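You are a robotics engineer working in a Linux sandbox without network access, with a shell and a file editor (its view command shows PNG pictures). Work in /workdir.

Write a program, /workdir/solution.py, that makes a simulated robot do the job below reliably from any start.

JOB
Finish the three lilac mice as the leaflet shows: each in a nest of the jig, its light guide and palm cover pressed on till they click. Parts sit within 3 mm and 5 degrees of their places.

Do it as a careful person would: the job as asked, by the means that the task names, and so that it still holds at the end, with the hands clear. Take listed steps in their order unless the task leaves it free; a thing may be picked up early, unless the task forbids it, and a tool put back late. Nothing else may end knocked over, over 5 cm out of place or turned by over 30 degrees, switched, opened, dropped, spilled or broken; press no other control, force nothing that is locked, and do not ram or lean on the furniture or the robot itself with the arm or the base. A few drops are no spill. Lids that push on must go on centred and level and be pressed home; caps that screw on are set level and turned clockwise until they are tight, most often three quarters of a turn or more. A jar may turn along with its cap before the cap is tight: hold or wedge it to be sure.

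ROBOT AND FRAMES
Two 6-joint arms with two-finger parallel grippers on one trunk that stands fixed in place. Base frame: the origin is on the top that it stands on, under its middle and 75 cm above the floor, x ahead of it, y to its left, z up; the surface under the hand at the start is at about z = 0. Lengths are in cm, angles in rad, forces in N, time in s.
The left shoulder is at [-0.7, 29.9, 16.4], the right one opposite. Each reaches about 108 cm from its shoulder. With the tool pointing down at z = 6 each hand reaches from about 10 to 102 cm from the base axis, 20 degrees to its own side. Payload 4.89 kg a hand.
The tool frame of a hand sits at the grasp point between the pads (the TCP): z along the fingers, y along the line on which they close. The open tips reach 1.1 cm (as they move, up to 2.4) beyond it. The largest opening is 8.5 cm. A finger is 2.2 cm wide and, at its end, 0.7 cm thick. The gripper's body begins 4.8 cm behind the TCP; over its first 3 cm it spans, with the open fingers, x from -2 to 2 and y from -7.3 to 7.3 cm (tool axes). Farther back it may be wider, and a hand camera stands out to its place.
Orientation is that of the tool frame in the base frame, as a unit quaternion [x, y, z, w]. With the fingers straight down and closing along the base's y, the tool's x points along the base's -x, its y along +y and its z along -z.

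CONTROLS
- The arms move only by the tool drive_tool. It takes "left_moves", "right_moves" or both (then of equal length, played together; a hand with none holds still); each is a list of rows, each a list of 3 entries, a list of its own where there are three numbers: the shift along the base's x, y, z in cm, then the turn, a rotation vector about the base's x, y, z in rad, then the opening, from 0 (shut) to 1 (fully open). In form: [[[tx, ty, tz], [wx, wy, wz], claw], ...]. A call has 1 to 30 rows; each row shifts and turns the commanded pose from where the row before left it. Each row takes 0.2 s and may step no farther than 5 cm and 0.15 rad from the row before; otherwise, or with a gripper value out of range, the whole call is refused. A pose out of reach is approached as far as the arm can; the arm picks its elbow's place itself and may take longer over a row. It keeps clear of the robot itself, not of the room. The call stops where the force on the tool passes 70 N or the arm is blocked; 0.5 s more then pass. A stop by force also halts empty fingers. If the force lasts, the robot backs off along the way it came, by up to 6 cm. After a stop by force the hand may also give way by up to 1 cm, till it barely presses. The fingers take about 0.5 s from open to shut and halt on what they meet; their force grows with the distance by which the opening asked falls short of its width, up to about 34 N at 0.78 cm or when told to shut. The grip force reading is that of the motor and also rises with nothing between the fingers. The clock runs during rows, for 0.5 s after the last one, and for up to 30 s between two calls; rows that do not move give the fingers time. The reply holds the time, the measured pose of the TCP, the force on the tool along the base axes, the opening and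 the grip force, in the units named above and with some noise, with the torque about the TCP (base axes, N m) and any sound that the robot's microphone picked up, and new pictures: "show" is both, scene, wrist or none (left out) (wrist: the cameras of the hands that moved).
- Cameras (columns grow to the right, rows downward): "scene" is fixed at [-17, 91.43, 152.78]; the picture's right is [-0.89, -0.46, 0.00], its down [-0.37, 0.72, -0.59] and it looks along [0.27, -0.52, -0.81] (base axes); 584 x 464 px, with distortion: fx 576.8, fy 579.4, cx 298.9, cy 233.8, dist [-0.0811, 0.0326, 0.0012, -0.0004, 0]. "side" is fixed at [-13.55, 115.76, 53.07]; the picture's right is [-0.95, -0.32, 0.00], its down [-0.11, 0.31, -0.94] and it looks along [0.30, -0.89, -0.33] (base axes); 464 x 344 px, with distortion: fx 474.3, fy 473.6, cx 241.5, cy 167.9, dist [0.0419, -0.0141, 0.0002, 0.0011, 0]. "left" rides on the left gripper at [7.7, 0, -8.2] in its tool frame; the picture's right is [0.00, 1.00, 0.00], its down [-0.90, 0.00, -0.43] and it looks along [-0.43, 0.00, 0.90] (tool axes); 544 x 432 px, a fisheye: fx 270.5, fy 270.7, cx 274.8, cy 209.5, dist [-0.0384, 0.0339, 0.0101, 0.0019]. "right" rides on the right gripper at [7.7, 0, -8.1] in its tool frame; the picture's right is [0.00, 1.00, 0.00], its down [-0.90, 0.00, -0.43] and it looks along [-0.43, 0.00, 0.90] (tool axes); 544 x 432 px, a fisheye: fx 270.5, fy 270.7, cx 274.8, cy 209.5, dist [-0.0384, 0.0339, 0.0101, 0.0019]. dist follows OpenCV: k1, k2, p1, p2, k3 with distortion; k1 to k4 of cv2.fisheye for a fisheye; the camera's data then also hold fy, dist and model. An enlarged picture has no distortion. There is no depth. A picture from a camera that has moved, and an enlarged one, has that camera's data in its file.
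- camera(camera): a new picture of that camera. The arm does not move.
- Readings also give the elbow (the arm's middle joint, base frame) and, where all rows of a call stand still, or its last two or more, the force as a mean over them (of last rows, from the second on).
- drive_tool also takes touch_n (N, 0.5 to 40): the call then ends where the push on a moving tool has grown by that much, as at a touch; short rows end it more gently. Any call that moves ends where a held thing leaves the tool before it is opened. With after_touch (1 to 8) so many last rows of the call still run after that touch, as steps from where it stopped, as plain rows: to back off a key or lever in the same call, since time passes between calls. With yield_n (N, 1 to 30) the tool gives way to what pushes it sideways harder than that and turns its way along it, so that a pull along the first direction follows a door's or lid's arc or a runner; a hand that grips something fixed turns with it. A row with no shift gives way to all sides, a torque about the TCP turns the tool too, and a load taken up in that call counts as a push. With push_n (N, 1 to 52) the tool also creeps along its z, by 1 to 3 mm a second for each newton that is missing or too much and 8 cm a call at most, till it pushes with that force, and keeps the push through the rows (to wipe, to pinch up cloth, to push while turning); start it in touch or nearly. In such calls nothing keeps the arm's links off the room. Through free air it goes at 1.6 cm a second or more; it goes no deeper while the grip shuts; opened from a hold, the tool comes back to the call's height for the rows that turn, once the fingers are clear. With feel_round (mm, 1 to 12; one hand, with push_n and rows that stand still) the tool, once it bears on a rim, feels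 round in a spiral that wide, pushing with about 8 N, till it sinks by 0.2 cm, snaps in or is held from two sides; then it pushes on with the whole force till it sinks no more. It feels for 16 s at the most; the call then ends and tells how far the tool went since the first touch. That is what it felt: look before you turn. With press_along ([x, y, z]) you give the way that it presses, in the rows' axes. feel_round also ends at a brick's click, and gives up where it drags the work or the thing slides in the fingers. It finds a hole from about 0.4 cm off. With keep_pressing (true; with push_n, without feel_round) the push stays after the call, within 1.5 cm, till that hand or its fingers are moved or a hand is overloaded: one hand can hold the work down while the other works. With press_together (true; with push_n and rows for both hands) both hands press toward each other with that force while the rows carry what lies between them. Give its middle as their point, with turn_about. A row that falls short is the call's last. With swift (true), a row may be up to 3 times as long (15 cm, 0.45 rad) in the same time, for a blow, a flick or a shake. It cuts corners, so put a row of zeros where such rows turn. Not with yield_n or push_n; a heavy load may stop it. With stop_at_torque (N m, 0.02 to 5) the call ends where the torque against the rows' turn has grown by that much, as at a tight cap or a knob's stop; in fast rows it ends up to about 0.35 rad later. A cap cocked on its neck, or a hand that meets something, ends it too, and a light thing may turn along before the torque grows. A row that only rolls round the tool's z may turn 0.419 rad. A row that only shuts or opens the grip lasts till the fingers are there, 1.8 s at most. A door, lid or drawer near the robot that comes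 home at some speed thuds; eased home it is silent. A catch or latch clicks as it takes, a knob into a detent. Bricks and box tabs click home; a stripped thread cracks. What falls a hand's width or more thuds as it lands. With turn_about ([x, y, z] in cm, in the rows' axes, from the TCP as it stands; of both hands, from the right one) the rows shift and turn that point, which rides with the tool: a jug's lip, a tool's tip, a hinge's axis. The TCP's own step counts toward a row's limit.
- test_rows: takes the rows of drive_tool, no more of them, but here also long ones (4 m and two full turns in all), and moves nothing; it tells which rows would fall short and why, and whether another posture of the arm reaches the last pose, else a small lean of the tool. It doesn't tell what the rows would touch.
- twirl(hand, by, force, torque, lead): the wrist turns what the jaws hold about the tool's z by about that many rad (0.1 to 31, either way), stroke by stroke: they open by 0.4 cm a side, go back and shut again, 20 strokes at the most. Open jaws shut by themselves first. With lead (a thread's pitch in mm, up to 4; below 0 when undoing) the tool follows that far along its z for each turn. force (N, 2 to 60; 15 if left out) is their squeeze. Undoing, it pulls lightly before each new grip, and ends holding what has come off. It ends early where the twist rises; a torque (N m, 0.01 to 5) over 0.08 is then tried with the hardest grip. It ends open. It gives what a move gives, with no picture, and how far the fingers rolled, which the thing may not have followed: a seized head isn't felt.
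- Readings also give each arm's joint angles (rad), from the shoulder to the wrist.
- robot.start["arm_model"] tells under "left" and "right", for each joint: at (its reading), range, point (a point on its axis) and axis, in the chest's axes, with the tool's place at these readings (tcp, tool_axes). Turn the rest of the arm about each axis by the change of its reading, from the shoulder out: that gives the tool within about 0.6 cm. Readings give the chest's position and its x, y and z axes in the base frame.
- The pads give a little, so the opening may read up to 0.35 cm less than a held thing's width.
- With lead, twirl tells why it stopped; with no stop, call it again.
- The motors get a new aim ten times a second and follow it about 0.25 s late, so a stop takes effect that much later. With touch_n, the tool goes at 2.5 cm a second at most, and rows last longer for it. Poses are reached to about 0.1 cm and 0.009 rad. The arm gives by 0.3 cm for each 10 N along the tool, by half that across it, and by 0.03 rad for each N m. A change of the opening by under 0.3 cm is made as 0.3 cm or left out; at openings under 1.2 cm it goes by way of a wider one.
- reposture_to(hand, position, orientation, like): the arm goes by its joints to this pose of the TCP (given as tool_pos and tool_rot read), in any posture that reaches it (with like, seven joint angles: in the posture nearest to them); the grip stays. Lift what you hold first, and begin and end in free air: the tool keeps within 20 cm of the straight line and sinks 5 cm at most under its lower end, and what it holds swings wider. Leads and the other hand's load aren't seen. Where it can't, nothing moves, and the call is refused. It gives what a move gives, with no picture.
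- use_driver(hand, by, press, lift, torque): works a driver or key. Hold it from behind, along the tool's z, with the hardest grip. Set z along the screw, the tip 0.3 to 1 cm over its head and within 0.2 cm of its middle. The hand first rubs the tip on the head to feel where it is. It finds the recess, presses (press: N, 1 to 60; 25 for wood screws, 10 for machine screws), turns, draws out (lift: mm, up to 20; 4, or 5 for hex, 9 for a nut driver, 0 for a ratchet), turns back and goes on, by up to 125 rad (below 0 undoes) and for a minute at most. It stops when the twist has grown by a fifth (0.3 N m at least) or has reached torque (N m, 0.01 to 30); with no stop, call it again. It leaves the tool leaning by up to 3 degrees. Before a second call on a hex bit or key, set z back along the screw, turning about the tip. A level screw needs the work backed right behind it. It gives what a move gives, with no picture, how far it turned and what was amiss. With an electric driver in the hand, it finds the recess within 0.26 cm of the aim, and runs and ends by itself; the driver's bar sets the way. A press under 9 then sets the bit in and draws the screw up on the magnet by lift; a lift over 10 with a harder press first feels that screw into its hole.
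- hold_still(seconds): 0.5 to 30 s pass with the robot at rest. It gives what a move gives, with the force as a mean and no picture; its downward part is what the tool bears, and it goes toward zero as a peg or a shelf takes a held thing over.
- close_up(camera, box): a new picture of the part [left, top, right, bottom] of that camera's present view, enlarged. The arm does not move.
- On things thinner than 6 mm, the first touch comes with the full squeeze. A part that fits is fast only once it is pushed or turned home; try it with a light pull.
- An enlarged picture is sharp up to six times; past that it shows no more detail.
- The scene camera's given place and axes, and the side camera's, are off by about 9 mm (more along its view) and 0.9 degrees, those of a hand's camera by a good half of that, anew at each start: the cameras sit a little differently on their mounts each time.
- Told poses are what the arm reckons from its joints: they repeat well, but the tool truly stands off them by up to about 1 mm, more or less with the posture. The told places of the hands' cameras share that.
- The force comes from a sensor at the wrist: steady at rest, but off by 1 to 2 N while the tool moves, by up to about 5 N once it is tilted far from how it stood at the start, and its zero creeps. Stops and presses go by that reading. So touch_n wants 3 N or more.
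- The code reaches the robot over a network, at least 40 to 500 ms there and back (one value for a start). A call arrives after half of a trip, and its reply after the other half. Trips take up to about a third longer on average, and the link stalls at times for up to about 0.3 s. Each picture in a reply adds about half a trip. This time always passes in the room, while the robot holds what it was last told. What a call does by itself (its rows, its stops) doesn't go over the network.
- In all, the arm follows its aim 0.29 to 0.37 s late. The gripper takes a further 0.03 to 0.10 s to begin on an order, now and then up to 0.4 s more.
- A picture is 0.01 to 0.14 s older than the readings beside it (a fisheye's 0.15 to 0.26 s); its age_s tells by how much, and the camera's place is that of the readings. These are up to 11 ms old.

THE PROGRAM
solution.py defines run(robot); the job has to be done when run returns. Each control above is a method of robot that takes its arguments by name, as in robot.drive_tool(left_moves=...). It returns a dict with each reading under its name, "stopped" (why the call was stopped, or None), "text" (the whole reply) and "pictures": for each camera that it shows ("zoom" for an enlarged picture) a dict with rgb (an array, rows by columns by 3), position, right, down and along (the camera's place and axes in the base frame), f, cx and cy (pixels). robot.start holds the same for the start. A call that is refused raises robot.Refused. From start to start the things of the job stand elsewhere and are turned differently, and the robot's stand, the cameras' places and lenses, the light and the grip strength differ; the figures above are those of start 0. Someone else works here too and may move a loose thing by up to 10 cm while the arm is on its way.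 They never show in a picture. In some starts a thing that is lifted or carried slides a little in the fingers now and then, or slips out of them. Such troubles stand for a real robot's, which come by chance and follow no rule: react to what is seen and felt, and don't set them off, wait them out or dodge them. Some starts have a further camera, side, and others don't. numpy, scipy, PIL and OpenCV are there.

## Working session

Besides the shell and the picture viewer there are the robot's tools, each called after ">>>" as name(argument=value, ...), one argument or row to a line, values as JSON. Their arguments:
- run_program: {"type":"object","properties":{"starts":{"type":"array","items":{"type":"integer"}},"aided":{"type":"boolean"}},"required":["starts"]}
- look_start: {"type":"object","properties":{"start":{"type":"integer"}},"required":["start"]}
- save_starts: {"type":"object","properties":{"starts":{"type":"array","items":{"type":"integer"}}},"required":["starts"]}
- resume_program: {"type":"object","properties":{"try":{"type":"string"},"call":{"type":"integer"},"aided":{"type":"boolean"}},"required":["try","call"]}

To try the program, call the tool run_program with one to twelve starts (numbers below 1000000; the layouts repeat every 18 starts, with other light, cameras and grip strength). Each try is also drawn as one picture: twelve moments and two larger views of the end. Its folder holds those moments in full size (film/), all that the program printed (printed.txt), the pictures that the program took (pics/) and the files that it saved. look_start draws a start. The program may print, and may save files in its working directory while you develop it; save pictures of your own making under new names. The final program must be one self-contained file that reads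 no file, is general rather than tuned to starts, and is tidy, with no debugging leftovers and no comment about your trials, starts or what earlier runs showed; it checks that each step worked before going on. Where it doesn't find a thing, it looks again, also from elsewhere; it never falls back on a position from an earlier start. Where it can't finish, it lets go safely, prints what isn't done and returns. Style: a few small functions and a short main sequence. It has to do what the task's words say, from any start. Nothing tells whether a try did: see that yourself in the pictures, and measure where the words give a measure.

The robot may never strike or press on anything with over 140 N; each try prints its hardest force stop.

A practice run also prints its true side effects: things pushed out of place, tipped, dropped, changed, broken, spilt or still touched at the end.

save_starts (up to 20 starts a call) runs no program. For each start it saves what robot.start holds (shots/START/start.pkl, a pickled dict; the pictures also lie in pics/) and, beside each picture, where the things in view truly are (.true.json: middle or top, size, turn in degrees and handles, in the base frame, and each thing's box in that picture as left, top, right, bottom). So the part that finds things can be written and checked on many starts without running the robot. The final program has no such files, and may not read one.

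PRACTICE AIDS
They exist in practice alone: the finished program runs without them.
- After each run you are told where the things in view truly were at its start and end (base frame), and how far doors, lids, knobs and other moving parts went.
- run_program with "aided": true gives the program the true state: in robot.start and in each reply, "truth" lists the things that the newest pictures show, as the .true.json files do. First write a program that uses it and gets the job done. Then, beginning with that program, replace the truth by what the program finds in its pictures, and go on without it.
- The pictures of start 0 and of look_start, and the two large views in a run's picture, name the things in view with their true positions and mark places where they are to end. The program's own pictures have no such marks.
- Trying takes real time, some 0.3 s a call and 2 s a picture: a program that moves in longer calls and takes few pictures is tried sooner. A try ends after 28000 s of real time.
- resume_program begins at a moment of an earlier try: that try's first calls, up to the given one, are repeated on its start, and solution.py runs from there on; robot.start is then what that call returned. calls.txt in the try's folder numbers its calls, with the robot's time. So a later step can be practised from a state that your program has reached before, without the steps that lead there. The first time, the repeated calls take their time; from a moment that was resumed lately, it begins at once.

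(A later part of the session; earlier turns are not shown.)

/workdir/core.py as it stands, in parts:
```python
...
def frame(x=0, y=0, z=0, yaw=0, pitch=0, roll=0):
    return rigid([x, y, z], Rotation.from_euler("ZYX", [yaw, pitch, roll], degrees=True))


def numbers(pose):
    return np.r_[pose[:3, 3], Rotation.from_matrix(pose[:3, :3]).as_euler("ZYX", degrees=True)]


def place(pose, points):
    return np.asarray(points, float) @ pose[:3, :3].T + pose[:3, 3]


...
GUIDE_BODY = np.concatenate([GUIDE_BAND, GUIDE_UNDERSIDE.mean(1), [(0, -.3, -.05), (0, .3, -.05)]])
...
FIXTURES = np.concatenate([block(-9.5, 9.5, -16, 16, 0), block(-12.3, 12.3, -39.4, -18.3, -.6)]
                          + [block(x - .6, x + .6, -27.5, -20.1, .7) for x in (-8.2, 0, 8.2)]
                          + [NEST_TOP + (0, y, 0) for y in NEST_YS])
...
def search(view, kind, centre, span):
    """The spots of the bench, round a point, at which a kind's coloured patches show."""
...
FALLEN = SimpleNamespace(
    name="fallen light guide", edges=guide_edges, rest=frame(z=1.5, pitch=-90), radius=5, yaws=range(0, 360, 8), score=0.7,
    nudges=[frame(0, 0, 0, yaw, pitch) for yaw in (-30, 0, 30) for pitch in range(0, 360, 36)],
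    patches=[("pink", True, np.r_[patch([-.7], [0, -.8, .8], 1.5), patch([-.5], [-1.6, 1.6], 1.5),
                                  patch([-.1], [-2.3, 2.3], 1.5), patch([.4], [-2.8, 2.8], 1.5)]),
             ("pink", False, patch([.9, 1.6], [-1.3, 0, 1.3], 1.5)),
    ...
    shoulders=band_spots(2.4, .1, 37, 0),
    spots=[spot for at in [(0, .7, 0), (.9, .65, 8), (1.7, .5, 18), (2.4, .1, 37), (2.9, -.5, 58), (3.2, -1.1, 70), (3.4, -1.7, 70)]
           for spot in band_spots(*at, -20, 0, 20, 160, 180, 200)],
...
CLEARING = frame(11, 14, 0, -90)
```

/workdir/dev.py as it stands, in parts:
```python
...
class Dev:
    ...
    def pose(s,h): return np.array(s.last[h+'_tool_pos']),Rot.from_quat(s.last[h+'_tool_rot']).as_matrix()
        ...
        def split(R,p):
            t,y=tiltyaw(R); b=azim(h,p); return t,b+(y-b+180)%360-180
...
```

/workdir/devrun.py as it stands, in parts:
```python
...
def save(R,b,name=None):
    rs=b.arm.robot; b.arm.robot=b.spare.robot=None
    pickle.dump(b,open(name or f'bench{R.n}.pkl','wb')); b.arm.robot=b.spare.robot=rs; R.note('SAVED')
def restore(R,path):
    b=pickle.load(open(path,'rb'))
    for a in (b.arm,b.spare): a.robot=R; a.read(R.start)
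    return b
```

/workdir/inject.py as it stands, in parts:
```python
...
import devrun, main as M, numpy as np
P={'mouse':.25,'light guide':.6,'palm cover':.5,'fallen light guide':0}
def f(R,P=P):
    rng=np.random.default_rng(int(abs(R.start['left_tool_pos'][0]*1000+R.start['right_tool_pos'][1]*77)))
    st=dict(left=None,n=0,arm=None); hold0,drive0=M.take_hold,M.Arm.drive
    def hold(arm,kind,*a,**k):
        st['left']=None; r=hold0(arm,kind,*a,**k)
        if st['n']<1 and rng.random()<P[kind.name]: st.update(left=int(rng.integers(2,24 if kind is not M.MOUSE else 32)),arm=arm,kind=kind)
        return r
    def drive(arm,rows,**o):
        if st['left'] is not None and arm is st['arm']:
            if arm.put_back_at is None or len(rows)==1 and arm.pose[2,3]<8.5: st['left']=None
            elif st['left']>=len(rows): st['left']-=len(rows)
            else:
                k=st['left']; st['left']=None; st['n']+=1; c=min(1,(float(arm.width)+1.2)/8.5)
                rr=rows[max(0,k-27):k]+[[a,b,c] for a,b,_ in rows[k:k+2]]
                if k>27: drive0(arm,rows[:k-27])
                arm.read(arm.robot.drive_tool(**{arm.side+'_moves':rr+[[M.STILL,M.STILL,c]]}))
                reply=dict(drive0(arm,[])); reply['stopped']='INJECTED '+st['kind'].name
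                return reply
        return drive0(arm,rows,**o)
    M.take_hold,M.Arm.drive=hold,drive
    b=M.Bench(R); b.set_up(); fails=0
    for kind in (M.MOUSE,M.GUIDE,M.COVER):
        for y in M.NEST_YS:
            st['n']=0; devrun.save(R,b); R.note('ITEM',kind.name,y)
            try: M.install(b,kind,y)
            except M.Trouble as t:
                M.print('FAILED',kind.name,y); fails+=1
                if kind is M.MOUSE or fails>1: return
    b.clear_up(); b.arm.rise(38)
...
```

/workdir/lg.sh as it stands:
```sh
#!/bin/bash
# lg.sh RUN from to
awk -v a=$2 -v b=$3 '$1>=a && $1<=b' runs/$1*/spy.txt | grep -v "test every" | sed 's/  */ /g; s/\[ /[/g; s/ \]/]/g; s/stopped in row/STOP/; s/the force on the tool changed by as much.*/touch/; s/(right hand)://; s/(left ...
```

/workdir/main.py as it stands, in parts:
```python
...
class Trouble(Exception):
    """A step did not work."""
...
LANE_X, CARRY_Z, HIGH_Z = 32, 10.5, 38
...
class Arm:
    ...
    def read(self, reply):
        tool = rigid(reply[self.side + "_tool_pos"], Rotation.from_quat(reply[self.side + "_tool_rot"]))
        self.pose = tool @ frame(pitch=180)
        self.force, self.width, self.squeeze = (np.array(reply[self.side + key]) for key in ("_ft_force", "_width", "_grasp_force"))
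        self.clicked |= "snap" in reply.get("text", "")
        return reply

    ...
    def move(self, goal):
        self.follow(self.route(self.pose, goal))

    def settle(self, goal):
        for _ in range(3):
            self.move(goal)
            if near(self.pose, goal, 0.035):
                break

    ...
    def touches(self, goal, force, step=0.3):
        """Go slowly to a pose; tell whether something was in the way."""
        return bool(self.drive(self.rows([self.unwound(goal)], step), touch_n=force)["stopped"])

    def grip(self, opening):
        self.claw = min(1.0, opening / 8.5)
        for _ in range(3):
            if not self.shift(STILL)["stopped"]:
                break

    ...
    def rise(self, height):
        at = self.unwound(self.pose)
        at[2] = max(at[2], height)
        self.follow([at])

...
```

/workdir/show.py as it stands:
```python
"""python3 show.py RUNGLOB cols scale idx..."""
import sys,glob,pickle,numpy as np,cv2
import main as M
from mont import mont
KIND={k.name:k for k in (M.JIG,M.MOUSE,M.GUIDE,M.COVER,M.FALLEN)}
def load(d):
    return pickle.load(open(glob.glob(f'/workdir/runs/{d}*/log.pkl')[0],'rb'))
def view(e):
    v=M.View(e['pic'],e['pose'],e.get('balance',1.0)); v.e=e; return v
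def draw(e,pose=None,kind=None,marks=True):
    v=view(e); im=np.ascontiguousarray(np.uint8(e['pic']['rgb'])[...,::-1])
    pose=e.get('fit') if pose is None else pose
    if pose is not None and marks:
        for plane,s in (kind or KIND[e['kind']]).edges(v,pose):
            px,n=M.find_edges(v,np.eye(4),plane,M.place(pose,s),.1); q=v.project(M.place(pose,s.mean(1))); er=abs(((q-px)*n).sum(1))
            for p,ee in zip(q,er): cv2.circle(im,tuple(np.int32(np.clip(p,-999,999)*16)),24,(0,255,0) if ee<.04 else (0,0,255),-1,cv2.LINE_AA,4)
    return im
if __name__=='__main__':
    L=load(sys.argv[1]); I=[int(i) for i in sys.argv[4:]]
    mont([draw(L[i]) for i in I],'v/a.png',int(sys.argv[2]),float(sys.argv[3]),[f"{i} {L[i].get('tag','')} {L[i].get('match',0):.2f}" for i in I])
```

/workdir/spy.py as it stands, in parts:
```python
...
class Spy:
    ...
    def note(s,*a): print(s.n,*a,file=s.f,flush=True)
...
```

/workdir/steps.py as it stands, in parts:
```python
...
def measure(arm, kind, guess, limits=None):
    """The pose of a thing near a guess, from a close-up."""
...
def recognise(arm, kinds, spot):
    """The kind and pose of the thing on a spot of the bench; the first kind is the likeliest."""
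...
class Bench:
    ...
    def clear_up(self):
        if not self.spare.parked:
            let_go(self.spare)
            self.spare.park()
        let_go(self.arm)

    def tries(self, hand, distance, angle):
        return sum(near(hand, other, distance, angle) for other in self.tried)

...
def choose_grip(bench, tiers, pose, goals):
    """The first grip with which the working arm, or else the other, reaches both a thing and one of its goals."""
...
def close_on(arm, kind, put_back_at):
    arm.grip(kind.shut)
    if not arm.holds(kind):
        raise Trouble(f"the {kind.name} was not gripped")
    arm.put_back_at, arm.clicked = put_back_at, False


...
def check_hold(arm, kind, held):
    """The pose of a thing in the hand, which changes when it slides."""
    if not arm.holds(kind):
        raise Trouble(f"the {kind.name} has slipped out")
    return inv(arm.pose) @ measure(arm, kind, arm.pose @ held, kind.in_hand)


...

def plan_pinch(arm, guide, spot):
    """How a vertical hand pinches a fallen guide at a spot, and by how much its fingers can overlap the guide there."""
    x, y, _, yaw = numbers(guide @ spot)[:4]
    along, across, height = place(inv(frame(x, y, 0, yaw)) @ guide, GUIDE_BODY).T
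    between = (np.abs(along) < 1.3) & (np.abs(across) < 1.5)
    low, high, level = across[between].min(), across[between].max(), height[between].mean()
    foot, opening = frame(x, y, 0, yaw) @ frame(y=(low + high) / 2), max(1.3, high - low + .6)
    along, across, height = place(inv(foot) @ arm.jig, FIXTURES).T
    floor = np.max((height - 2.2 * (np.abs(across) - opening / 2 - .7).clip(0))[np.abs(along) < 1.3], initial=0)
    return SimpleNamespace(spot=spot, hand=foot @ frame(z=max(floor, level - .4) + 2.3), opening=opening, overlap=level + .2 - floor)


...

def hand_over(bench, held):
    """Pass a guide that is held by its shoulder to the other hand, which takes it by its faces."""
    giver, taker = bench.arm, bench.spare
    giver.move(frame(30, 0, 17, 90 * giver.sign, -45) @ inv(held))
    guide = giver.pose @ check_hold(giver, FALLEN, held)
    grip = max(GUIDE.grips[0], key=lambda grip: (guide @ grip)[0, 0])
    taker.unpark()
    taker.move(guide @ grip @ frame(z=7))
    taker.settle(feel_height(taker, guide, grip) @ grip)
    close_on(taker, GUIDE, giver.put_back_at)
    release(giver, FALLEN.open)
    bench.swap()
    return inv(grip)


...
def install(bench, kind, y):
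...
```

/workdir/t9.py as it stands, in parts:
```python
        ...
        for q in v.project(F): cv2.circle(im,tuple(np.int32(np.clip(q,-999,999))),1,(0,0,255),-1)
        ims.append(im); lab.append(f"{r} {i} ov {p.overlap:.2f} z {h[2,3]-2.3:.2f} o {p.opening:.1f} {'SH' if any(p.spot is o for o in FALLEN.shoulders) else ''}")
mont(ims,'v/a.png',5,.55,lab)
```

View /workdir/v/a.png

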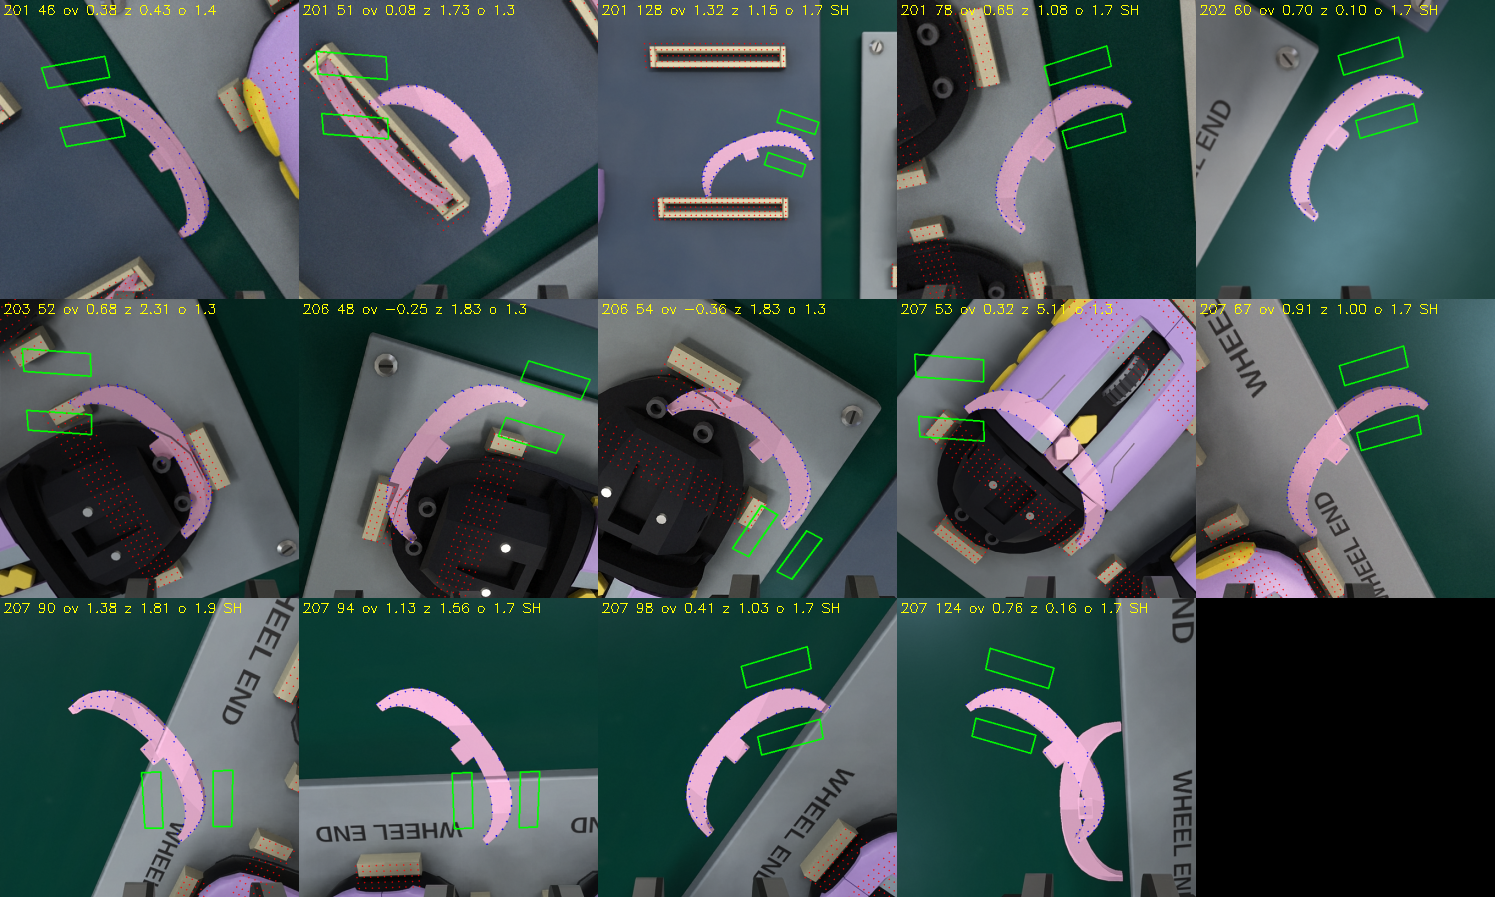

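```bash
cd /workdir && python3 - <<'EOF'
c=open('core.py').read()
c=c.replace('''(2.9, -.5, 58), (3.2, -1.1, 70), (3.4, -1.7, 70)]''','''(2.9, -.5, 58), (3.3, -1.4, 70)]''')
open('core.py','w').write(c)
s=open('steps.py').read()
a=s.index('def plan_pinch'); b=s.index('def hand_over')
s=s[:a]+'''def floor_under(arm, foot, opening):
    """How low the fingertips of a vertical hand can get at a place."""
    along, across, height = place(inv(foot) @ arm.jig, FIXTURES).T
    return np.max((height - 2.2 * (np.abs(across) - opening / 2 - .7).clip(0))[np.abs(along) < 1.3], initial=0)


def plan_pinch(arm, guide, spot):
    """How a vertical hand pinches a fallen guide at a spot, and by how much its fingers can overlap the guide there."""
    x, y, _, yaw = numbers(guide @ spot)[:4]
    along, across, height = place(inv(frame(x, y, 0, yaw)) @ guide, GUIDE_BODY).T
    between = (np.abs(along) < 1.3) & (np.abs(across) < 1.5)
    low, high, level = across[between].min(), across[between].max(), height[between].mean()
    foot, opening = frame(x, y, 0, yaw) @ frame(y=(low + high) / 2), max(1.3, high - low + .6)
    floor = floor_under(arm, foot, opening)
    return SimpleNamespace(spot=spot, hand=foot @ frame(z=max(floor, level - .4) + 2.3), opening=opening, level=level, foot=foot,
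                           overlap=level + .2 - floor, at_shoulder=any(spot is other for other in FALLEN.shoulders))


def choose_pinch(bench, guide):
    """The spot of a fallen guide that has the most room round it; a shoulder if that will do."""
    def merit(pinch):
        at_leaflet = place(inv(bench.arm.jig) @ pinch.hand, [(-10, 0, 0), (0, 7, 0), (0, -7, 0)])[:, 0].max() > 14
        room = min(pinch.overlap, .5) if pinch.overlap > .25 else min(pinch.level - floor_under(bench.arm, pinch.foot, .2), 0) - .3
        return room + .25 * pinch.at_shoulder - .1 * pinch.opening - .2 * bench.tries(pinch.hand, 1, 180) - at_leaflet

    pinches = sorted((plan_pinch(bench.arm, guide, spot) for spot in FALLEN.shoulders + FALLEN.spots), key=merit, reverse=True)
    hand, _ = choose_grip(bench, [[pinch.hand for pinch in pinches[:6]]], frame(), [frame()])
    return next(pinch for pinch in pinches if pinch.hand is hand)


def slide_out(arm, pinch):
    """Lay the shut fingertips on a fallen guide and slide it away from what hems it in."""
    offsets = np.array([(pinch.foot[:3, 3] - point)[:2] for point in place(arm.jig, FIXTURES) if point[2] > pinch.level])
    away = (offsets / (1 + norm(offsets, axis=1, keepdims=True) ** 4)).sum(0)
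    arm.grip(0)
    arm.move(pinch.foot @ frame(z=pinch.level + 3.6))
    arm.touches(pinch.foot @ frame(z=pinch.level + 2.2), 3, 0.1)
    arm.touches(frame(*2 * away / norm(away)) @ arm.pose, 10)


def pinch_up(bench, guide):
    """Lift a fallen guide by its edges; returns its pose in the hand."""
    for height in (10, 5):
        guide = guide if guide[2, 0] > 0 else guide @ frame(yaw=180)
        pinch, arm = choose_pinch(bench, guide), bench.arm
        arm.grip(FALLEN.open)
        arm.move(frame(z=height) @ pinch.hand)
        guide = measure(arm, FALLEN, guide) if height < 10 else recognise(arm, [FALLEN], guide @ inv(FALLEN.rest))[1]
    pinch = plan_pinch(arm, guide, pinch.spot)
    bench.tried.append(pinch.hand)
    if pinch.overlap < .2 and pinch.level < 2.5:
        slide_out(arm, pinch)
        raise Trouble("the light guide had to be slid out first")
    arm.grip(pinch.opening)
    arm.settle(frame(z=1.5) @ pinch.hand)
    arm.touches(frame(z=-.3) @ pinch.hand, 5, 0.15)
    if arm.pose[2, 3] > pinch.hand[2, 3] + .3:
        raise Trouble("the fingers find no room beside the light guide")
    held = inv(arm.pose) @ guide
    close_on(arm, FALLEN, CLEARING @ frame(z=2.2))
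    if arm.touches(frame(z=2) @ arm.pose, 10):
        arm.put_back_at = None
        raise Trouble("the light guide is caught")
    arm.rise(CARRY_Z)
    if not pinch.at_shoulder or held[2, 0] < 0.95:
        raise Trouble("the light guide has to be laid flat first")
    return check_hold(arm, FALLEN, held)


'''+s[b:]
open('steps.py','w').write(s)
i=open('inject.py').read()
i=i.replace("M.take_hold","M.close_on").replace("'fallen light guide':0}","'fallen light guide':0,'upturned palm cover':0}")
open('inject.py','w').write(i)
d=open('devrun.py').read()
d=d.replace("KEY={","KEY={'upturned palm cover':'cover',")
open('devrun.py','w').write(d)
d=open('show.py').read()
d=d.replace("M.FALLEN)","M.FALLEN,M.UPTURNED)")
open('show.py','w').write(d)
EOF
cat core.py arm.py steps.py > main.py; python3 t9.py
./lg.sh 032_start206 150 200 130 | tail -40; ls runs/032_start206/*.pkl runs/032_start202/*.pkl runs/032_start201/*.pkl runs/032_start203/*.pkl runs/032_start207/*.pkl | xargs -n1 basename | tr '\n' ' '
```

```text
157 ITEM light guide -10
158 r 4 t 291.3 p [34.41, 35.0, 8.66] F [-0.7, 0.1, 0.7] w 8.52 g 0.0 
160 r 19 t 296.0 p [31.95, 5.93, 38.02] F [-0.3, 0.2, 0.1] w 8.52 g 0.0 
162 R r light #41 m=[0.89] at [40.16 1.2 1.49 -0.17 0.17 0.06] [40.2, 1.2, 1.6] 0
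164 r 4 t 299.0 p [31.95, 5.93, 38.02] F [-0.2, 0.2, 0.0] w 2.19 g 0.1 
165 r 23 t 304.4 p [40.29, 1.17, 11.53] F [-0.5, 0.3, 0.3] w 2.19 g 0.1 
166 M take_hold r guide #42 m=0.92 at [40.16 1.3 1.42 -0.04] d [0. 0.1 -0.07 0.13 0.36 -0.02] err [-0.04 0.1 -0.18] -0.0 tilt 0
167 r 4 t 306.5 p [40.29, 1.17, 11.53] F [-0.6, 0.1, 0.2] w 0.0 g 28.6 
168 r 5 t 308.3 p [40.13, 1.29, 5.99] F [-0.6, 0.4, 0.4] w 0.0 g 27.7 
169 r 20 {'touch_n': 3} t 311.2 p [40.15, 1.31, 5.13] F [-0.7, 0.5, 0.6] w 0.0 g 27.2 STOP 11  touch
170 r 4 t 312.8 p [40.15, 1.3, 6.11] F [-0.5, 0.1, -0.1] w 0.0 g 28.1 
171 r 4 t 314.6 p [40.15, 1.3, 6.11] F [-0.9, 0.0, 0.0] w 2.19 g 0.1 
172 r 8 {'touch_n': 6} t 317.0 p [40.21, 1.31, 4.72] F [-0.8, -0.1, 0.2] w 2.19 g 0.1 
173 M take_hold r guide #43 m=0.96 at [40.17 1.44 1.29 -0.08] d [0.01 0.15 -0.29 -0.03 0.08 -0.23] err [-0.03 0.24 -0.31] -0.1 til
174 r 4 t 318.9 p [40.22, 1.31, 4.72] F [-0.3, 0.2, 0.5] w 2.19 g 0.0 
175 r 4 t 320.5 p [40.12, 1.29, 4.74] F [-0.6, 0.1, 0.2] w 2.19 g 0.0 
176 r 4 t 322.1 p [40.23, 1.31, 4.62] F [-0.2, 0.2, 0.1] w 2.19 g 0.2 
177 r 4 t 323.9 p [40.23, 1.31, 4.62] F [-0.2, 0.2, 0.0] w 0.36 g 32.7 
178 r 5 t 325.7 p [40.21, 1.3, 10.57] F [-0.4, 0.4, -0.2] w 0.36 g 32.8 
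179 r 13 t 329.1 p [33.64, 14.96, 12.37] F [-0.8, 0.2, 0.1] w 0.36 g 32.8 
180 r 5 t 330.8 p [33.62, 14.95, 10.57] F [-0.6, 0.4, 0.6] w 1.59 g 0.0 
181 r 3 t 332.4 p [33.62, 14.95, 10.57] F [-0.2, 0.2, 0.3] w 0.0 g 30.1 
181 PRINT Trying again: the light guide has slipped out.
182 r 4 t 334.2 p [33.62, 14.95, 10.57] F [-0.7, 0.6, 0.2] w 1.2 g 0.0 
183 r 5 t 336.0 p [33.67, 14.98, 15.6] F [-0.7, 0.0, -0.2] w 1.2 g 0.0 
184 r 4 t 337.6 p [33.67, 14.98, 15.6] F [-0.5, -0.1, 0.3] w 1.2 g 0.1 
185 r 4 t 339.8 p [33.67, 14.99, 15.61] F [-0.8, 0.2, -0.2] w 8.52 g 0.0 
186 r 4 t 341.3 p [33.68, 14.98, 13.86] F [-0.8, 0.3, -0.1] w 8.52 g 0.1 
187 M find r guide #44 m=0.55 NONE at [32.54 15.39 3.49 -0.23] d [-1.12 0.39 -0.29 -0.07 0.2 -0.24] err [-5.36 3.29 1.79] 21.8 til
188 r 4 t 344.7 p [33.68, 14.98, 13.87] F [-0.4, -0.1, -0.2] w 8.52 g 0.0 
190 r 21 t 349.9 p [32.03, 19.96, 37.98] F [-0.5, 0.5, 0.0] w 8.52 g 0.1 
192 R r fallen #46 m=[0.26 0.3] NONE at [39.57 12.83 2.56 163.18 -59.2 -166.86] [37.9, 12.1, 1.7] 97
193 R r fallen #47 m=[0.35 1.] at [37.89 12.16 1.87 -91.67 -78.42 -110.15] [37.9, 12.1, 1.7] 97
195 r 4 t 360.5 p [32.03, 19.96, 37.97] F [-0.5, 0.4, 0.1] w 2.16 g 0.1 
196 r 24 t 366.1 p [38.76, 14.36, 11.1] F [-0.7, 0.0, 0.0] w 2.16 g 0.0 
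197 M take_hold r guide #48 m=0.97 at [37.94 12.17 1.67 -66.5] d [-0.2 0.01 0.06 -3.36 -3.57 0.52] err [0.04 0.07 -0.03] -44.5 til
198 r 4 t 368.0 p [38.79, 14.39, 7.75] F [-1.0, -0.2, 0.1] w 2.16 g 0.0 
199 r 17 {'touch_n': 6} t 370.6 p [38.84, 14.39, 5.75] F [-0.2, 0.4, 0.7] w 2.16 g 0.1 STOP 10  touch
200 M take_hold r guide #49 m=1.00 at [37.99 12.16 1.66 -70.42] d [-0.01 -0.01 0.04 0.31 0.69 0.25] err [-0.01 0.06 -0.04] -48.4 t
200 PRINT Trying again: the fallen light guide is not between the fingers.
bench100.pkl bench127.pkl bench153.pkl bench304.pkl bench448.pkl bench51.pkl log.pkl bench107.pkl bench167.pkl bench215.pkl bench349.pkl bench400.pkl bench441.pkl bench51.pkl bench555.pkl bench80.pkl log.pkl bench109.pkl bench187.pkl bench343.pkl bench395.pkl bench446.pkl bench51.pkl bench80.pkl log.pkl bench109.pkl bench157.pkl bench320.pkl bench372.pkl bench426.pkl bench493.pkl bench51.pkl bench538.pkl bench80.pkl log.pkl bench109.pkl bench168.pkl bench350.pkl bench499.pkl bench51.pkl bench707.pkl bench748.pkl bench79.pkl log.pkl 
```

View /workdir/v/a.png

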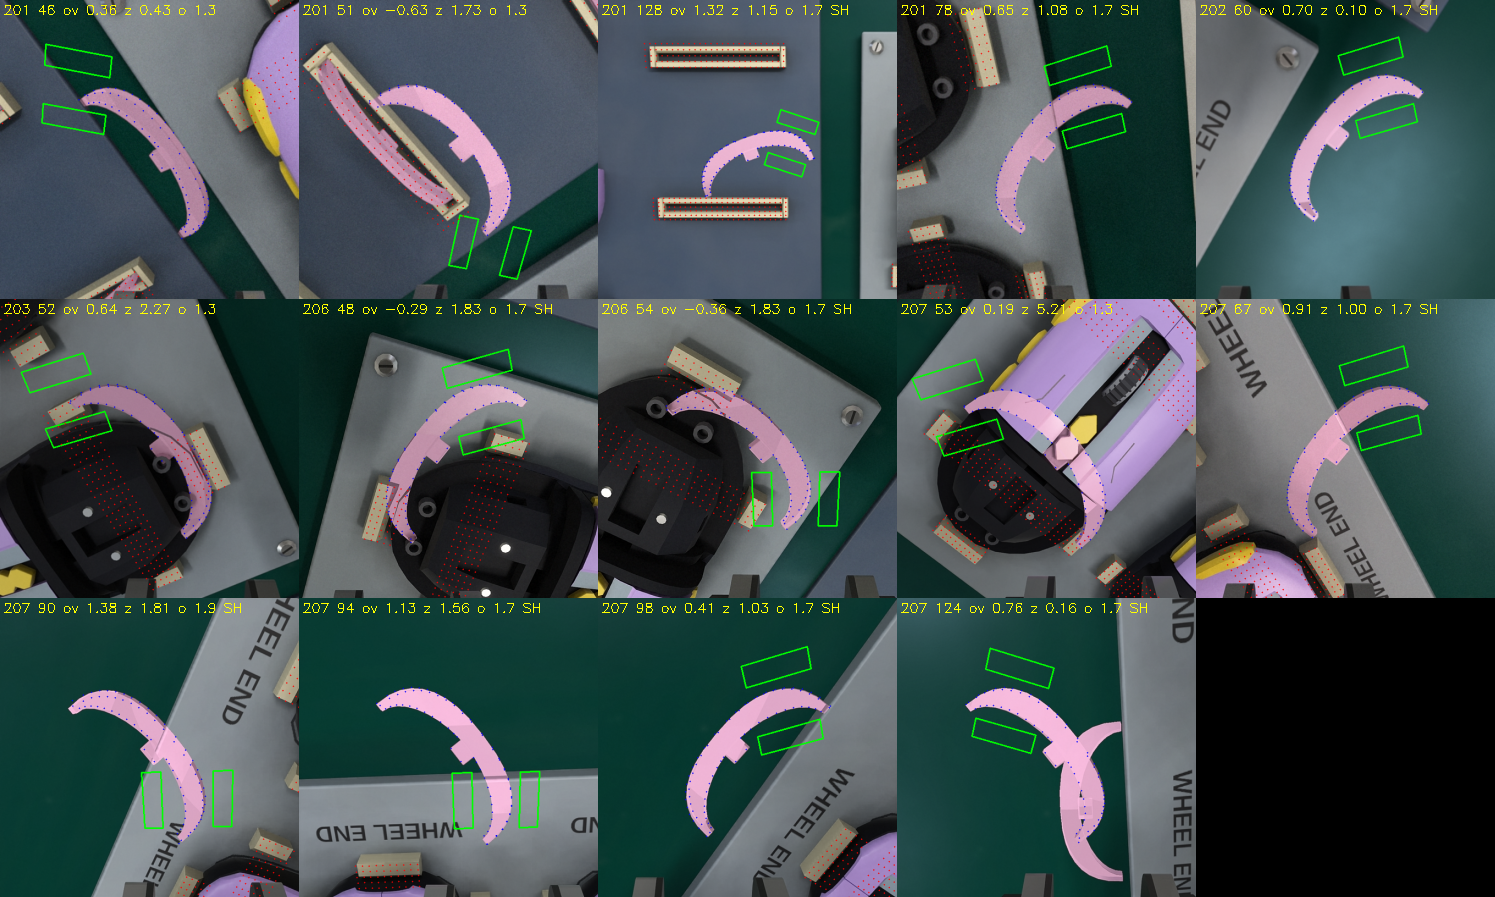

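```bash
cd /workdir && python3 - <<'EOF'
s=open('steps.py').read()
s=s.replace('''    floor = floor_under(arm, foot, opening)
    return SimpleNamespace(spot=spot, hand=foot @ frame(z=max(floor, level - .4) + 2.3), opening=opening, level=level, foot=foot,
                           overlap=level + .2 - floor, at_shoulder=any(spot is other for other in FALLEN.shoulders))
''','''    floor = floor_under(arm, foot, opening)
    hemmed_in = level < min(floor + .05, 2.5)
    room = min(level - floor_under(arm, foot, .2), 0) - .4 if hemmed_in else min(level + .2 - floor, .5)
    return SimpleNamespace(spot=spot, foot=foot, level=level, opening=opening, room=room, hemmed_in=hemmed_in,
                           hand=foot @ frame(z=max(floor, level - .4) + 2.3), at_shoulder=any(spot is s for s in FALLEN.shoulders))
''')
s=s.replace('''        room = min(pinch.overlap, .5) if pinch.overlap > .25 else min(pinch.level - floor_under(bench.arm, pinch.foot, .2), 0) - .3
        return room + .25 * pinch.at_shoulder''','''        return pinch.room + .2 * pinch.at_shoulder''')
s=s.replace("    if pinch.overlap < .2 and pinch.level < 2.5:","    if pinch.hemmed_in:")
s=s.replace('"""How a vertical hand pinches a fallen guide at a spot, and by how much its fingers can overlap the guide there."""','"""How a vertical hand pinches a fallen guide at a spot, and how much room its fingers have there."""')
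open('steps.py','w').write(s)
EOF
cat core.py arm.py steps.py > main.py; sed -i 's/ov {p.overlap:.2f}/room {p.room:.2f}/' t9.py; python3 t9.py >/dev/null
for r in 201 202 203 204 206 207; do echo == $r; grep -E "ITEM|PRINT|SAVED" runs/032_start$r/spy.txt | grep -v SAVED | cut -c1-90 | awk '/ITEM/{n=0} {if(n++<3)print}'; done; head -5 runs/032_start206/calls.txt
```

```text
== 201
51 ITEM mouse -10
70 PRINT Trying again: the left arm did not arrive: INJECTED mouse.
100 ITEM mouse 0
127 ITEM mouse 10
153 ITEM light guide -10
176 PRINT Trying again: the left arm did not arrive: INJECTED light guide.
195 PRINT Trying again: the fallen light guide was not gripped.
304 ITEM light guide 0
328 PRINT Trying again: the left arm did not arrive: INJECTED light guide.
396 PRINT Trying again: the light guide lies askew.
448 ITEM light guide 10
474 PRINT Trying again: no light guide was found.
503 PRINT Trying again: the fallen light guide was not gripped.
== 202
51 ITEM mouse -10
80 ITEM mouse 0
107 ITEM mouse 10
133 PRINT Trying again: the right arm did not arrive: stopped in row 5 (right hand): the h
167 ITEM light guide -10
215 ITEM light guide 0
238 PRINT Trying again: the right arm did not arrive: INJECTED light guide.
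260 PRINT Trying again: the fallen light guide was not gripped.
349 ITEM light guide 10
400 ITEM palm cover -10
441 ITEM palm cover 0
461 PRINT Trying again: the left arm did not arrive: INJECTED palm cover.
474 PRINT Trying again: the palm cover is not where it was expected.
555 ITEM palm cover 10
574 PRINT Trying again: the palm cover has slipped out.
== 203
51 ITEM mouse -10
80 ITEM mouse 0
109 ITEM mouse 10
128 PRINT Trying again: the left arm did not arrive: stopped in row 28 (left hand): the he
151 PRINT Trying again: the left arm did not arrive: stopped in row 5 (left hand): the hel
187 ITEM light guide -10
209 PRINT Trying again: the light guide has slipped out.
228 PRINT Trying again: the fallen light guide is not between the fingers.
343 ITEM light guide 0
395 ITEM light guide 10
446 ITEM palm cover -10
479 PRINT Trying again: the palm cover lies askew.
527 PRINT Trying again: the palm cover did not click.
== 204
52 ITEM mouse -10
71 PRINT Trying again: the left arm did not arrive: INJECTED mouse.
86 PRINT Trying again: the mouse is not between the fingers.
== 206
51 ITEM mouse -10
80 ITEM mouse 0
109 ITEM mouse 10
157 ITEM light guide -10
181 PRINT Trying again: the light guide has slipped out.
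200 PRINT Trying again: the fallen light guide is not between the fingers.
320 ITEM light guide 0
372 ITEM light guide 10
426 ITEM palm cover -10
445 PRINT Trying again: the right arm did not arrive: INJECTED palm cover.
493 ITEM palm cover 0
538 ITEM palm cover 10
563 PRINT Trying again: no palm cover was found.
591 PRINT Trying again: no palm cover was found.
== 207
51 ITEM mouse -10
79 ITEM mouse 0
109 ITEM mouse 10
135 PRINT Trying again: the left arm did not arrive: stopped in row 27 (left hand): the he
168 ITEM light guide -10
192 PRINT Trying again: the light guide has slipped out.
207 PRINT Trying again: the fallen light guide is not where it was expected.
350 ITEM light guide 0
374 PRINT Trying again: the left arm did not arrive: INJECTED light guide.
396 PRINT Trying again: the fallen light guide was not gripped.
499 ITEM light guide 10
523 PRINT Trying again: the left arm did not arrive: INJECTED light guide.
539 PRINT Trying again: the fallen light guide is not between the fingers.
707 ITEM palm cover -10
748 ITEM palm cover 0
767 PRINT Trying again: the right arm did not arrive: INJECTED palm cover.
779 PRINT Trying again: the palm cover is not where it was expected.
1 2.0 s drive_tool
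2 4.2 s drive_tool
3 8.4 s drive_tool
4 14.6 s drive_tool
5 16.2 s drive_tool
```

```bash
cd /workdir && cat > res.py <<'EOF'
"""dev: go on from a logged moment, as after a mishap"""
import devrun, main as M, numpy as np, glob, re, pickle
def where(start):
    keys=[f"t {start['time']} p {start[h+'_tool_pos']}" for h in ('left','right')]
    for f in sorted(glob.glob('/workdir/runs/*/spy.txt')):
        item=None
        for l in open(f):
            w=l.split()
            if len(w)>1 and w[1]=='ITEM': item=(int(w[0]),' '.join(w[2:-1]),int(w[-1]))
            if any(k in l for k in keys) and item: return f[:-7],item
def f(R,more=0,mishap=True):
    d,(n,name,y)=where(R.start); b=devrun.restore(R,f'{d}bench{n}.pkl'); R.note('FROM',d,n,name,y)
    b.tried=[]; b.vacated=getattr(b,'vacated',{})
    if b.arm.pose[0,3]<0: b.arm,b.spare=b.spare,b.arm
    for a in (b.arm,b.spare): a.put_back_at=None; a.claw=float(np.clip(a.width/8.5,0,1)) if a.squeeze<1.5 else 0.; a.parked=a.pose[0,3]<0
    todo=[(k,yy) for k in (M.MOUSE,M.GUIDE,M.COVER) for yy in M.NEST_YS]
    todo=todo[[(k.name,yy) for k,yy in todo].index((name,y)):][:1+more]
    b.clear_up(); find0=M.find; st=[mishap]
    def find(bench,kind,y,m):
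        if st[0]: m=bench.arm.pose[:2,3]; st[0]=False
        return find0(bench,kind,y,m)
    M.find=find
    for k,yy in todo:
        devrun.save(R,b); R.note('ITEM',k.name,yy); M.install(b,k,yy); M.print('DONE',k.name,yy)
    b.clear_up()
def run(robot,**k): devrun.run(robot,lambda R:f(R,**k))
EOF
cat > solution.py <<'EOF'
import sys; sys.path.insert(0,'/workdir')
from res import run
EOF
ls runs | tail -12
```

```text
028_start0
029_start0
030_start0
031_start0
032_start200
032_start201
032_start202
032_start203
032_start204
032_start205
032_start206
032_start207
```

>>> resume_program(
  try="032_start206",
  call=181,
  aided=true,
)

```text
start 206: the program ran to its end; ended at 332 s after 0 calls; force stops 0; side effects: none; picture: runs/033_start206/film.png
truly, at the start (base frame, cm): bare lilac mouse middle [9.9, 24.9, 1.9], turned -47.0 degrees; bare lilac mouse middle [32.8, 61.5, 1.9], turned -82.0 degrees; bare lilac mouse middle [14.9, 72.9, 1.9], turned -47.0 degrees; pink light guide middle [23.8, 1.2, 1.6], turned -90.0 degrees; lilac palm cover middle [24.1, -8.0, 1.6], turned -93.0 degrees; pink light guide middle [32.0, 1.2, 1.6], turned -90.0 degrees; lilac palm cover middle [31.3, -7.7, 1.6], turned -90.0 degrees; pink light guide middle [40.2, 1.2, 1.6], turned -90.0 degrees; lilac palm cover middle [41.2, -7.2, 1.6], turned -88.0 degrees; yellow speed button middle [31.8, 61.3, 3.4], slid to -0.0 (shut 0.0, open 0.1); yellow thumb button middle [32.0, 58.3, 2.2], slid to -0.0 (shut 0.0, open 0.1); left mouse button middle [30.4, 59.3, 2.7], turned to -0.0 degrees (shut 0.0, open 1.0); right mouse button middle [29.9, 62.9, 2.7], turned to -0.0 degrees (shut 0.0, open 1.0); scroll wheel middle [29.4, 61.0, 2.4], turned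 to -0.0 degrees (shut 0.0, open 360.0); leaflet middle [58.0, 24.2, 13.3], turned -88.0 degrees; yellow thumb button middle [16.1, 69.8, 2.2], slid to -0.0 (shut 0.0, open 0.1)
truly, at the end (base frame, cm): bare lilac mouse middle [32.7, 35.0, 2.9], turned -90.0 degrees; bare lilac mouse middle [32.6, 14.9, 2.9], turned -90.0 degrees; bare lilac mouse middle [32.7, 25.0, 2.9], turned -90.0 degrees; pink light guide middle [23.8, 1.2, 1.6], turned -90.0 degrees; lilac palm cover middle [24.1, -8.0, 1.6], turned -93.0 degrees; pink light guide middle [32.0, 1.2, 1.6], turned -90.0 degrees; lilac palm cover middle [31.3, -7.7, 1.6], turned -90.0 degrees; pink light guide middle [37.9, 12.1, 1.7], turned -112.0 degrees; lilac palm cover middle [41.2, -7.2, 1.6], turned -88.0 degrees; yellow speed button middle [31.6, 14.9, 4.4], slid to -0.0 (shut 0.0, open 0.1); right mouse button middle [30.0, 16.8, 3.7], turned to -0.0 degrees (shut 0.0, open 1.0); left mouse button middle [30.0, 13.1, 3.7], turned to -0.0 degrees (shut 0.0, open 1.0); yellow thumb button middle [31.4, 11.9, 3.2], slid to -0.0 (shut 0.0, open 0.1); scroll wheel middle [29.2, 14.9, 3.4], turned to 0.0 degrees (shut 0.0, open 360.0); yellow thumb button middle [31.5, 21.9, 3.2], slid to -0.0 (shut 0.0, open 0.1); left mouse button middle [30.1, 23.1, 3.7], turned to -0.0 degrees (shut 0.0, open 1.0)
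truly, parts that move: yellow speed button slides from 0 (shut) to 1 (open) mm: -0 at the start, -0 to -0 on the way, -0 at the end; yellow thumb button slides from 0 (shut) to 1 (open) mm: -0 at the start, -0 to -0 on the way, -0 at the end; left mouse button turns from 0 (shut) to 1 (open) degrees: -0 at the start, -0 to -0 on the way, -0 at the end; right mouse button turns from 0 (shut) to 1 (open) degrees: -0 at the start, -0 to -0 on the way, -0 at the end; scroll wheel turns from 0 (shut) to 360 (open) degrees: -0 at the start, -0 to -0 on the way, 0 at the end; left mouse button turns from 0 (shut) to 1 (open) degrees: -0 at the start, -0 to -0 on the way, -0 at the end; left mouse button turns from 0 (shut) to 1 (open) degrees: -0 at the start, -0 to -0 on the way, -0 at the end; left mouse button turns from 0 (shut) to 1 (open) degrees: -0 at the start, -0 to -0 on the way, -0 at the end
R,f'{d}bench{n}.pkl'); R.note('FROM',d,n,name,y)
    ^^^^^^^^^^^^
TypeError: cannot unpack non-iterable NoneType object

calls 0 pics 0 t 332.4 real 0
```

```bash
cd /workdir && python3 - <<'EOF'
s=open('res.py').read()
s=s.replace('''    keys=[f"t {start['time']} p {start[h+'_tool_pos']}" for h in ('left','right')]
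''','''    def hit(l):
        m=re.search(r" t ([\\d.]+) p (\\[.*?\\])",l)
        return m and abs(float(m[1])-start['time'])<.35 and min(np.linalg.norm(np.subtract(eval(m[2]),start[h+'_tool_pos'])) for h in ('left','right'))<.3
''').replace("if any(k in l for k in keys) and item","if item and hit(l)")
open('res.py','w').write(s)
EOF
python3 -c "
import res
print(res.where({'time':332.4,'left_tool_pos':[0,0,0],'right_tool_pos':[33.62,14.95,10.57]}))"
```

```text
('/workdir/runs/032_start206/', (157, 'light guide', -10))
```

>>> resume_program(
  try="032_start206",
  call=181,
  aided=true,
)

```text
start 206: the program ran to its end; ended at 911 s after 251 calls; force stops 0; side effects: none; picture: runs/034_start206/film.png
truly, at the start (base frame, cm): bare lilac mouse middle [9.9, 24.9, 1.9], turned -47.0 degrees; bare lilac mouse middle [32.8, 61.5, 1.9], turned -82.0 degrees; bare lilac mouse middle [14.9, 72.9, 1.9], turned -47.0 degrees; pink light guide middle [23.8, 1.2, 1.6], turned -90.0 degrees; lilac palm cover middle [24.1, -8.0, 1.6], turned -93.0 degrees; pink light guide middle [32.0, 1.2, 1.6], turned -90.0 degrees; lilac palm cover middle [31.3, -7.7, 1.6], turned -90.0 degrees; pink light guide middle [40.2, 1.2, 1.6], turned -90.0 degrees; lilac palm cover middle [41.2, -7.2, 1.6], turned -88.0 degrees; yellow speed button middle [31.8, 61.3, 3.4], slid to -0.0 (shut 0.0, open 0.1); yellow thumb button middle [32.0, 58.3, 2.2], slid to -0.0 (shut 0.0, open 0.1); left mouse button middle [30.4, 59.3, 2.7], turned to -0.0 degrees (shut 0.0, open 1.0); right mouse button middle [29.9, 62.9, 2.7], turned to -0.0 degrees (shut 0.0, open 1.0); scroll wheel middle [29.4, 61.0, 2.4], turned to -0.0 degrees (shut 0.0, open 360.0);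 leaflet middle [58.0, 24.2, 13.3], turned -88.0 degrees; yellow thumb button middle [16.1, 69.8, 2.2], slid to -0.0 (shut 0.0, open 0.1)
truly, at the end (base frame, cm): bare lilac mouse middle [32.7, 35.0, 2.9], turned -90.0 degrees; bare lilac mouse middle [32.6, 14.9, 2.9], turned -90.0 degrees; bare lilac mouse middle [32.7, 25.0, 2.9], turned -90.0 degrees; pink light guide middle [23.8, 1.2, 1.6], turned -90.0 degrees; lilac palm cover middle [24.1, -8.0, 1.6], turned -93.0 degrees; pink light guide middle [32.0, 1.2, 1.6], turned -90.0 degrees; lilac palm cover middle [31.3, -7.7, 1.6], turned -90.0 degrees; pink light guide middle [33.7, 14.9, 3.8], turned 90.0 degrees; lilac palm cover middle [41.2, -7.2, 1.6], turned -88.0 degrees; yellow speed button middle [31.7, 14.9, 4.4], slid to -0.0 (shut 0.0, open 0.1); left mouse button middle [30.0, 13.1, 3.7], turned to -0.0 degrees (shut 0.0, open 1.0); right mouse button middle [30.0, 16.7, 3.7], turned to -0.0 degrees (shut 0.0, open 1.0); yellow thumb button middle [31.4, 11.8, 3.2], slid to -0.0 (shut 0.0, open 0.1); scroll wheel middle [29.2, 14.9, 3.4], turned to -0.0 degrees (shut 0.0, open 360.0); yellow thumb button middle [31.5, 21.9, 3.2], slid to -0.0 (shut 0.0, open 0.1); left mouse button middle [30.1, 23.1, 3.7], turned to -0.0 degrees (shut 0.0, open 1.0)
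truly, parts that move: yellow speed button slides from 0 (shut) to 1 (open) mm: -0 at the start, -0 to -0 on the way, -0 at the end; yellow thumb button slides from 0 (shut) to 1 (open) mm: -0 at the start, -0 to -0 on the way, -0 at the end; left mouse button turns from 0 (shut) to 1 (open) degrees: -0 at the start, -0 to -0 on the way, -0 at the end; right mouse button turns from 0 (shut) to 1 (open) degrees: -0 at the start, -0 to -0 on the way, -0 at the end; scroll wheel turns from 0 (shut) to 360 (open) degrees: -0 at the start, -0 to -0 on the way, -0 at the end; left mouse button turns from 0 (shut) to 1 (open) degrees: -0 at the start, -0 to -0 on the way, -0 at the end; left mouse button turns from 0 (shut) to 1 (open) degrees: -0 at the start, -0 to -0 on the way, -0 at the end; right mouse button turns from 0 (shut) to 1 (open) degrees: -0 at the start, -0 to -0 on the way, -0 at the end
24 guide had to be slid out first.
46 guide had to be slid out first.
70 guide had to be slid out first.
94 guide had to be slid out first.
118 guide had to be slid out first.
142 guide had to be slid out first.
170 guide has to be laid flat first.
248 DONE guide -10
calls 251 pics 45 t 911.4 real 989
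```

```bash
cd /workdir && ./lg.sh 034_start206 8 72 140 | grep -v "g 0\.[0-9] *$" | head -60; grep -E " [MR] " runs/034_start206/spy.txt | grep -E "pinch_up" | cut -c1-170
```

```text
11 R r fallen #2 m=[0.26 0.96] at [37.55 12.37 3. 82.34 73.6 101.6] [37.9, 12.1, 1.7] 97
16 R r fallen #3 m=[1.] at [37.92 12.11 1.69 -75.21 -75. -126.3] [37.9, 12.1, 1.7] 97
20 M pinch_up r guide #4 m=0.99 at [38. 12.13 1.75 -73.72] d [0.06 -0.06 0.05 -0.6 -0.02 -0.06] err [0.1 0.03 0.05] -51.7 tilt 97
21 r 4 t 375.4 p [37.07, 10.0, 9.14] F [-1.0, -0.1, -0.1] w 0.0 g 28.7 
22 r 5 t 377.2 p [37.11, 9.93, 4.91] F [-0.7, 0.3, 0.2] w 0.0 g 28.1 
23 r 18 {'touch_n': 3} t 380.2 p [37.19, 10.05, 4.0] F [-0.6, -0.4, 1.1] w 0.0 g 28.4 STOP 12  touch
24 r 10 {'touch_n': 10} t 383.0 p [38.07, 8.31, 3.98] F [-0.7, 0.0, 0.1] w 0.0 g 28.3 
24 PRINT Trying again: the light guide had to be slid out first.
25 r 4 t 384.6 p [38.07, 8.31, 3.98] F [-0.6, -0.4, -0.3] w 0.0 g 28.3 
26 r 5 t 386.4 p [38.12, 8.33, 9.02] F [-0.5, -0.4, 0.1] w 0.0 g 28.8 
27 r 4 t 388.0 p [38.1, 8.33, 10.41] F [-0.8, 0.1, 0.1] w 0.0 g 28.0 
33 R r fallen #6 m=[0.24 1.] at [37.84 12.06 2.02 99.59 83.43 122.94] [38.0, 12.1, 1.7] 96
38 R r fallen #7 m=[0.99] at [37.95 12.1 1.69 -78.35 -75.85 -123.48] [38.0, 12.1, 1.7] 96
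42 M pinch_up r guide #8 m=0.99 at [37.94 12.08 1.67 -77.33] d [-0.02 0.03 0. 0.09 -0.36 -0.39] err [-0.06 -0.02 -0.03] -55.3 tilt 96
43 r 4 t 423.9 p [35.38, 9.58, 9.09] F [-0.8, 0.0, -0.2] w 0.0 g 29.5 
44 r 5 t 425.6 p [35.42, 9.6, 4.73] F [-0.4, -0.2, 0.4] w 0.0 g 30.0 
45 r 17 {'touch_n': 3} t 428.8 p [35.44, 9.63, 3.82] F [-0.7, 0.1, 0.9] w 0.0 g 30.0 STOP 12  touch
46 r 10 {'touch_n': 10} t 431.6 p [35.57, 7.7, 3.77] F [-0.8, -0.2, -0.3] w 0.0 g 30.0 
46 PRINT Trying again: the light guide had to be slid out first.
47 r 4 t 433.2 p [35.57, 7.7, 3.77] F [-0.8, -0.5, -0.1] w 0.0 g 30.0 
48 r 5 t 434.9 p [35.56, 7.69, 8.82] F [-0.1, 0.0, -0.1] w 0.0 g 29.3 
49 r 4 t 436.5 p [35.52, 7.67, 10.45] F [-0.6, -0.6, 0.0] w 0.0 g 29.6 
52 M find r guide #9 m=0.54 NONE at [32.47 15.4 3.49 -0.33] d [-1.19 0.41 -0.28 -0.18 0.19 -0.23] err [-5.53 3.3 1.79] 22.7 tilt 94
57 R r fallen #11 m=[0.22 1.] at [37.86 12.05 2.14 77.78 85.39 101.92] [38.0, 12.1, 1.7] 94
62 R r fallen #12 m=[1.] at [38.01 12.1 1.78 -80.55 -76.59 -122.02] [38.0, 12.1, 1.7] 94
66 M pinch_up r guide #13 m=0.99 at [38.03 12.12 1.74 -81.25] d [-0.05 -0.01 0.01 -0.36 0.41 -0.2] err [0.03 0.02 0.04] -58.3 tilt 94
67 r 4 t 477.8 p [37.16, 10.02, 9.11] F [-0.6, -0.1, 0.4] w 0.0 g 26.1 
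68 r 5 t 479.6 p [37.09, 9.96, 4.86] F [-0.7, -0.2, 0.2] w 0.0 g 26.7 
69 r 17 {'touch_n': 3} t 482.6 p [37.08, 9.99, 3.99] F [-0.6, -0.3, 1.5] w 0.0 g 26.5 STOP 12  touch
70 r 10 {'touch_n': 10} t 485.4 p [37.95, 8.3, 3.95] F [-0.9, 0.3, 0.2] w 0.0 g 26.4 
70 PRINT Trying again: the light guide had to be slid out first.
71 r 4 t 487.0 p [37.95, 8.3, 3.95] F [-0.7, 0.3, 0.1] w 0.0 g 26.8 
72 r 5 t 488.8 p [37.99, 8.33, 8.96] F [-0.4, -0.2, 0.0] w 0.0 g 26.3 
20 M pinch_up r guide #4 m=0.99  at [ 38.    12.13   1.75 -73.72] d [ 0.06 -0.06  0.05 -0.6  -0.02 -0.06] err [0.1  0.03 0.05] -51.7 tilt 97
42 M pinch_up r guide #8 m=0.99  at [ 37.94  12.08   1.67 -77.33] d [-0.02  0.03  0.    0.09 -0.36 -0.39] err [-0.06 -0.02 -0.03] -55.3 tilt 96
66 M pinch_up r guide #13 m=0.99  at [ 38.03  12.12   1.74 -81.25] d [-0.05 -0.01  0.01 -0.36  0.41 -0.2 ] err [0.03 0.02 0.04] -58.3 tilt 94
90 M pinch_up r guide #18 m=1.00  at [ 37.94  12.1    1.79 -96.92] d [ 0.17 -0.04 -0.04 -3.98  3.59  0.21] err [-0.06 -0.    0.09] -73.9 tilt 94
114 M pinch_up r guide #23 m=1.00  at [ 37.99  12.08   1.64 -84.51] d [-0.11  0.06  0.01 -0.13  0.83 -0.67] err [-0.01 -0.02 -0.06] -61.5 tilt 94
138 M pinch_up r guide #28 m=1.00  at [ 38.02  12.11   1.7  -66.98] d [-0.05  0.03  0.   -4.9   0.43 -0.08] err [0.02 0.01 0.  ] -43.0 tilt 94
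162 M pinch_up r guide #33 m=0.99  at [ 37.89  11.17   1.79 -50.87] d [ 0.1  -0.08  0.1   3.4  -2.34  0.74] err [ 0.09 -0.03  0.19] -20.9 tilt 108
191 M pinch_up r guide #37 m=1.00  at [ 9.53 15.92  0.2  57.99] d [ 0.06 -0.03 -0.03 -2.33  0.09 -0.02] err [-0.07  0.02 -0.  ] 24.0 tilt 90
```

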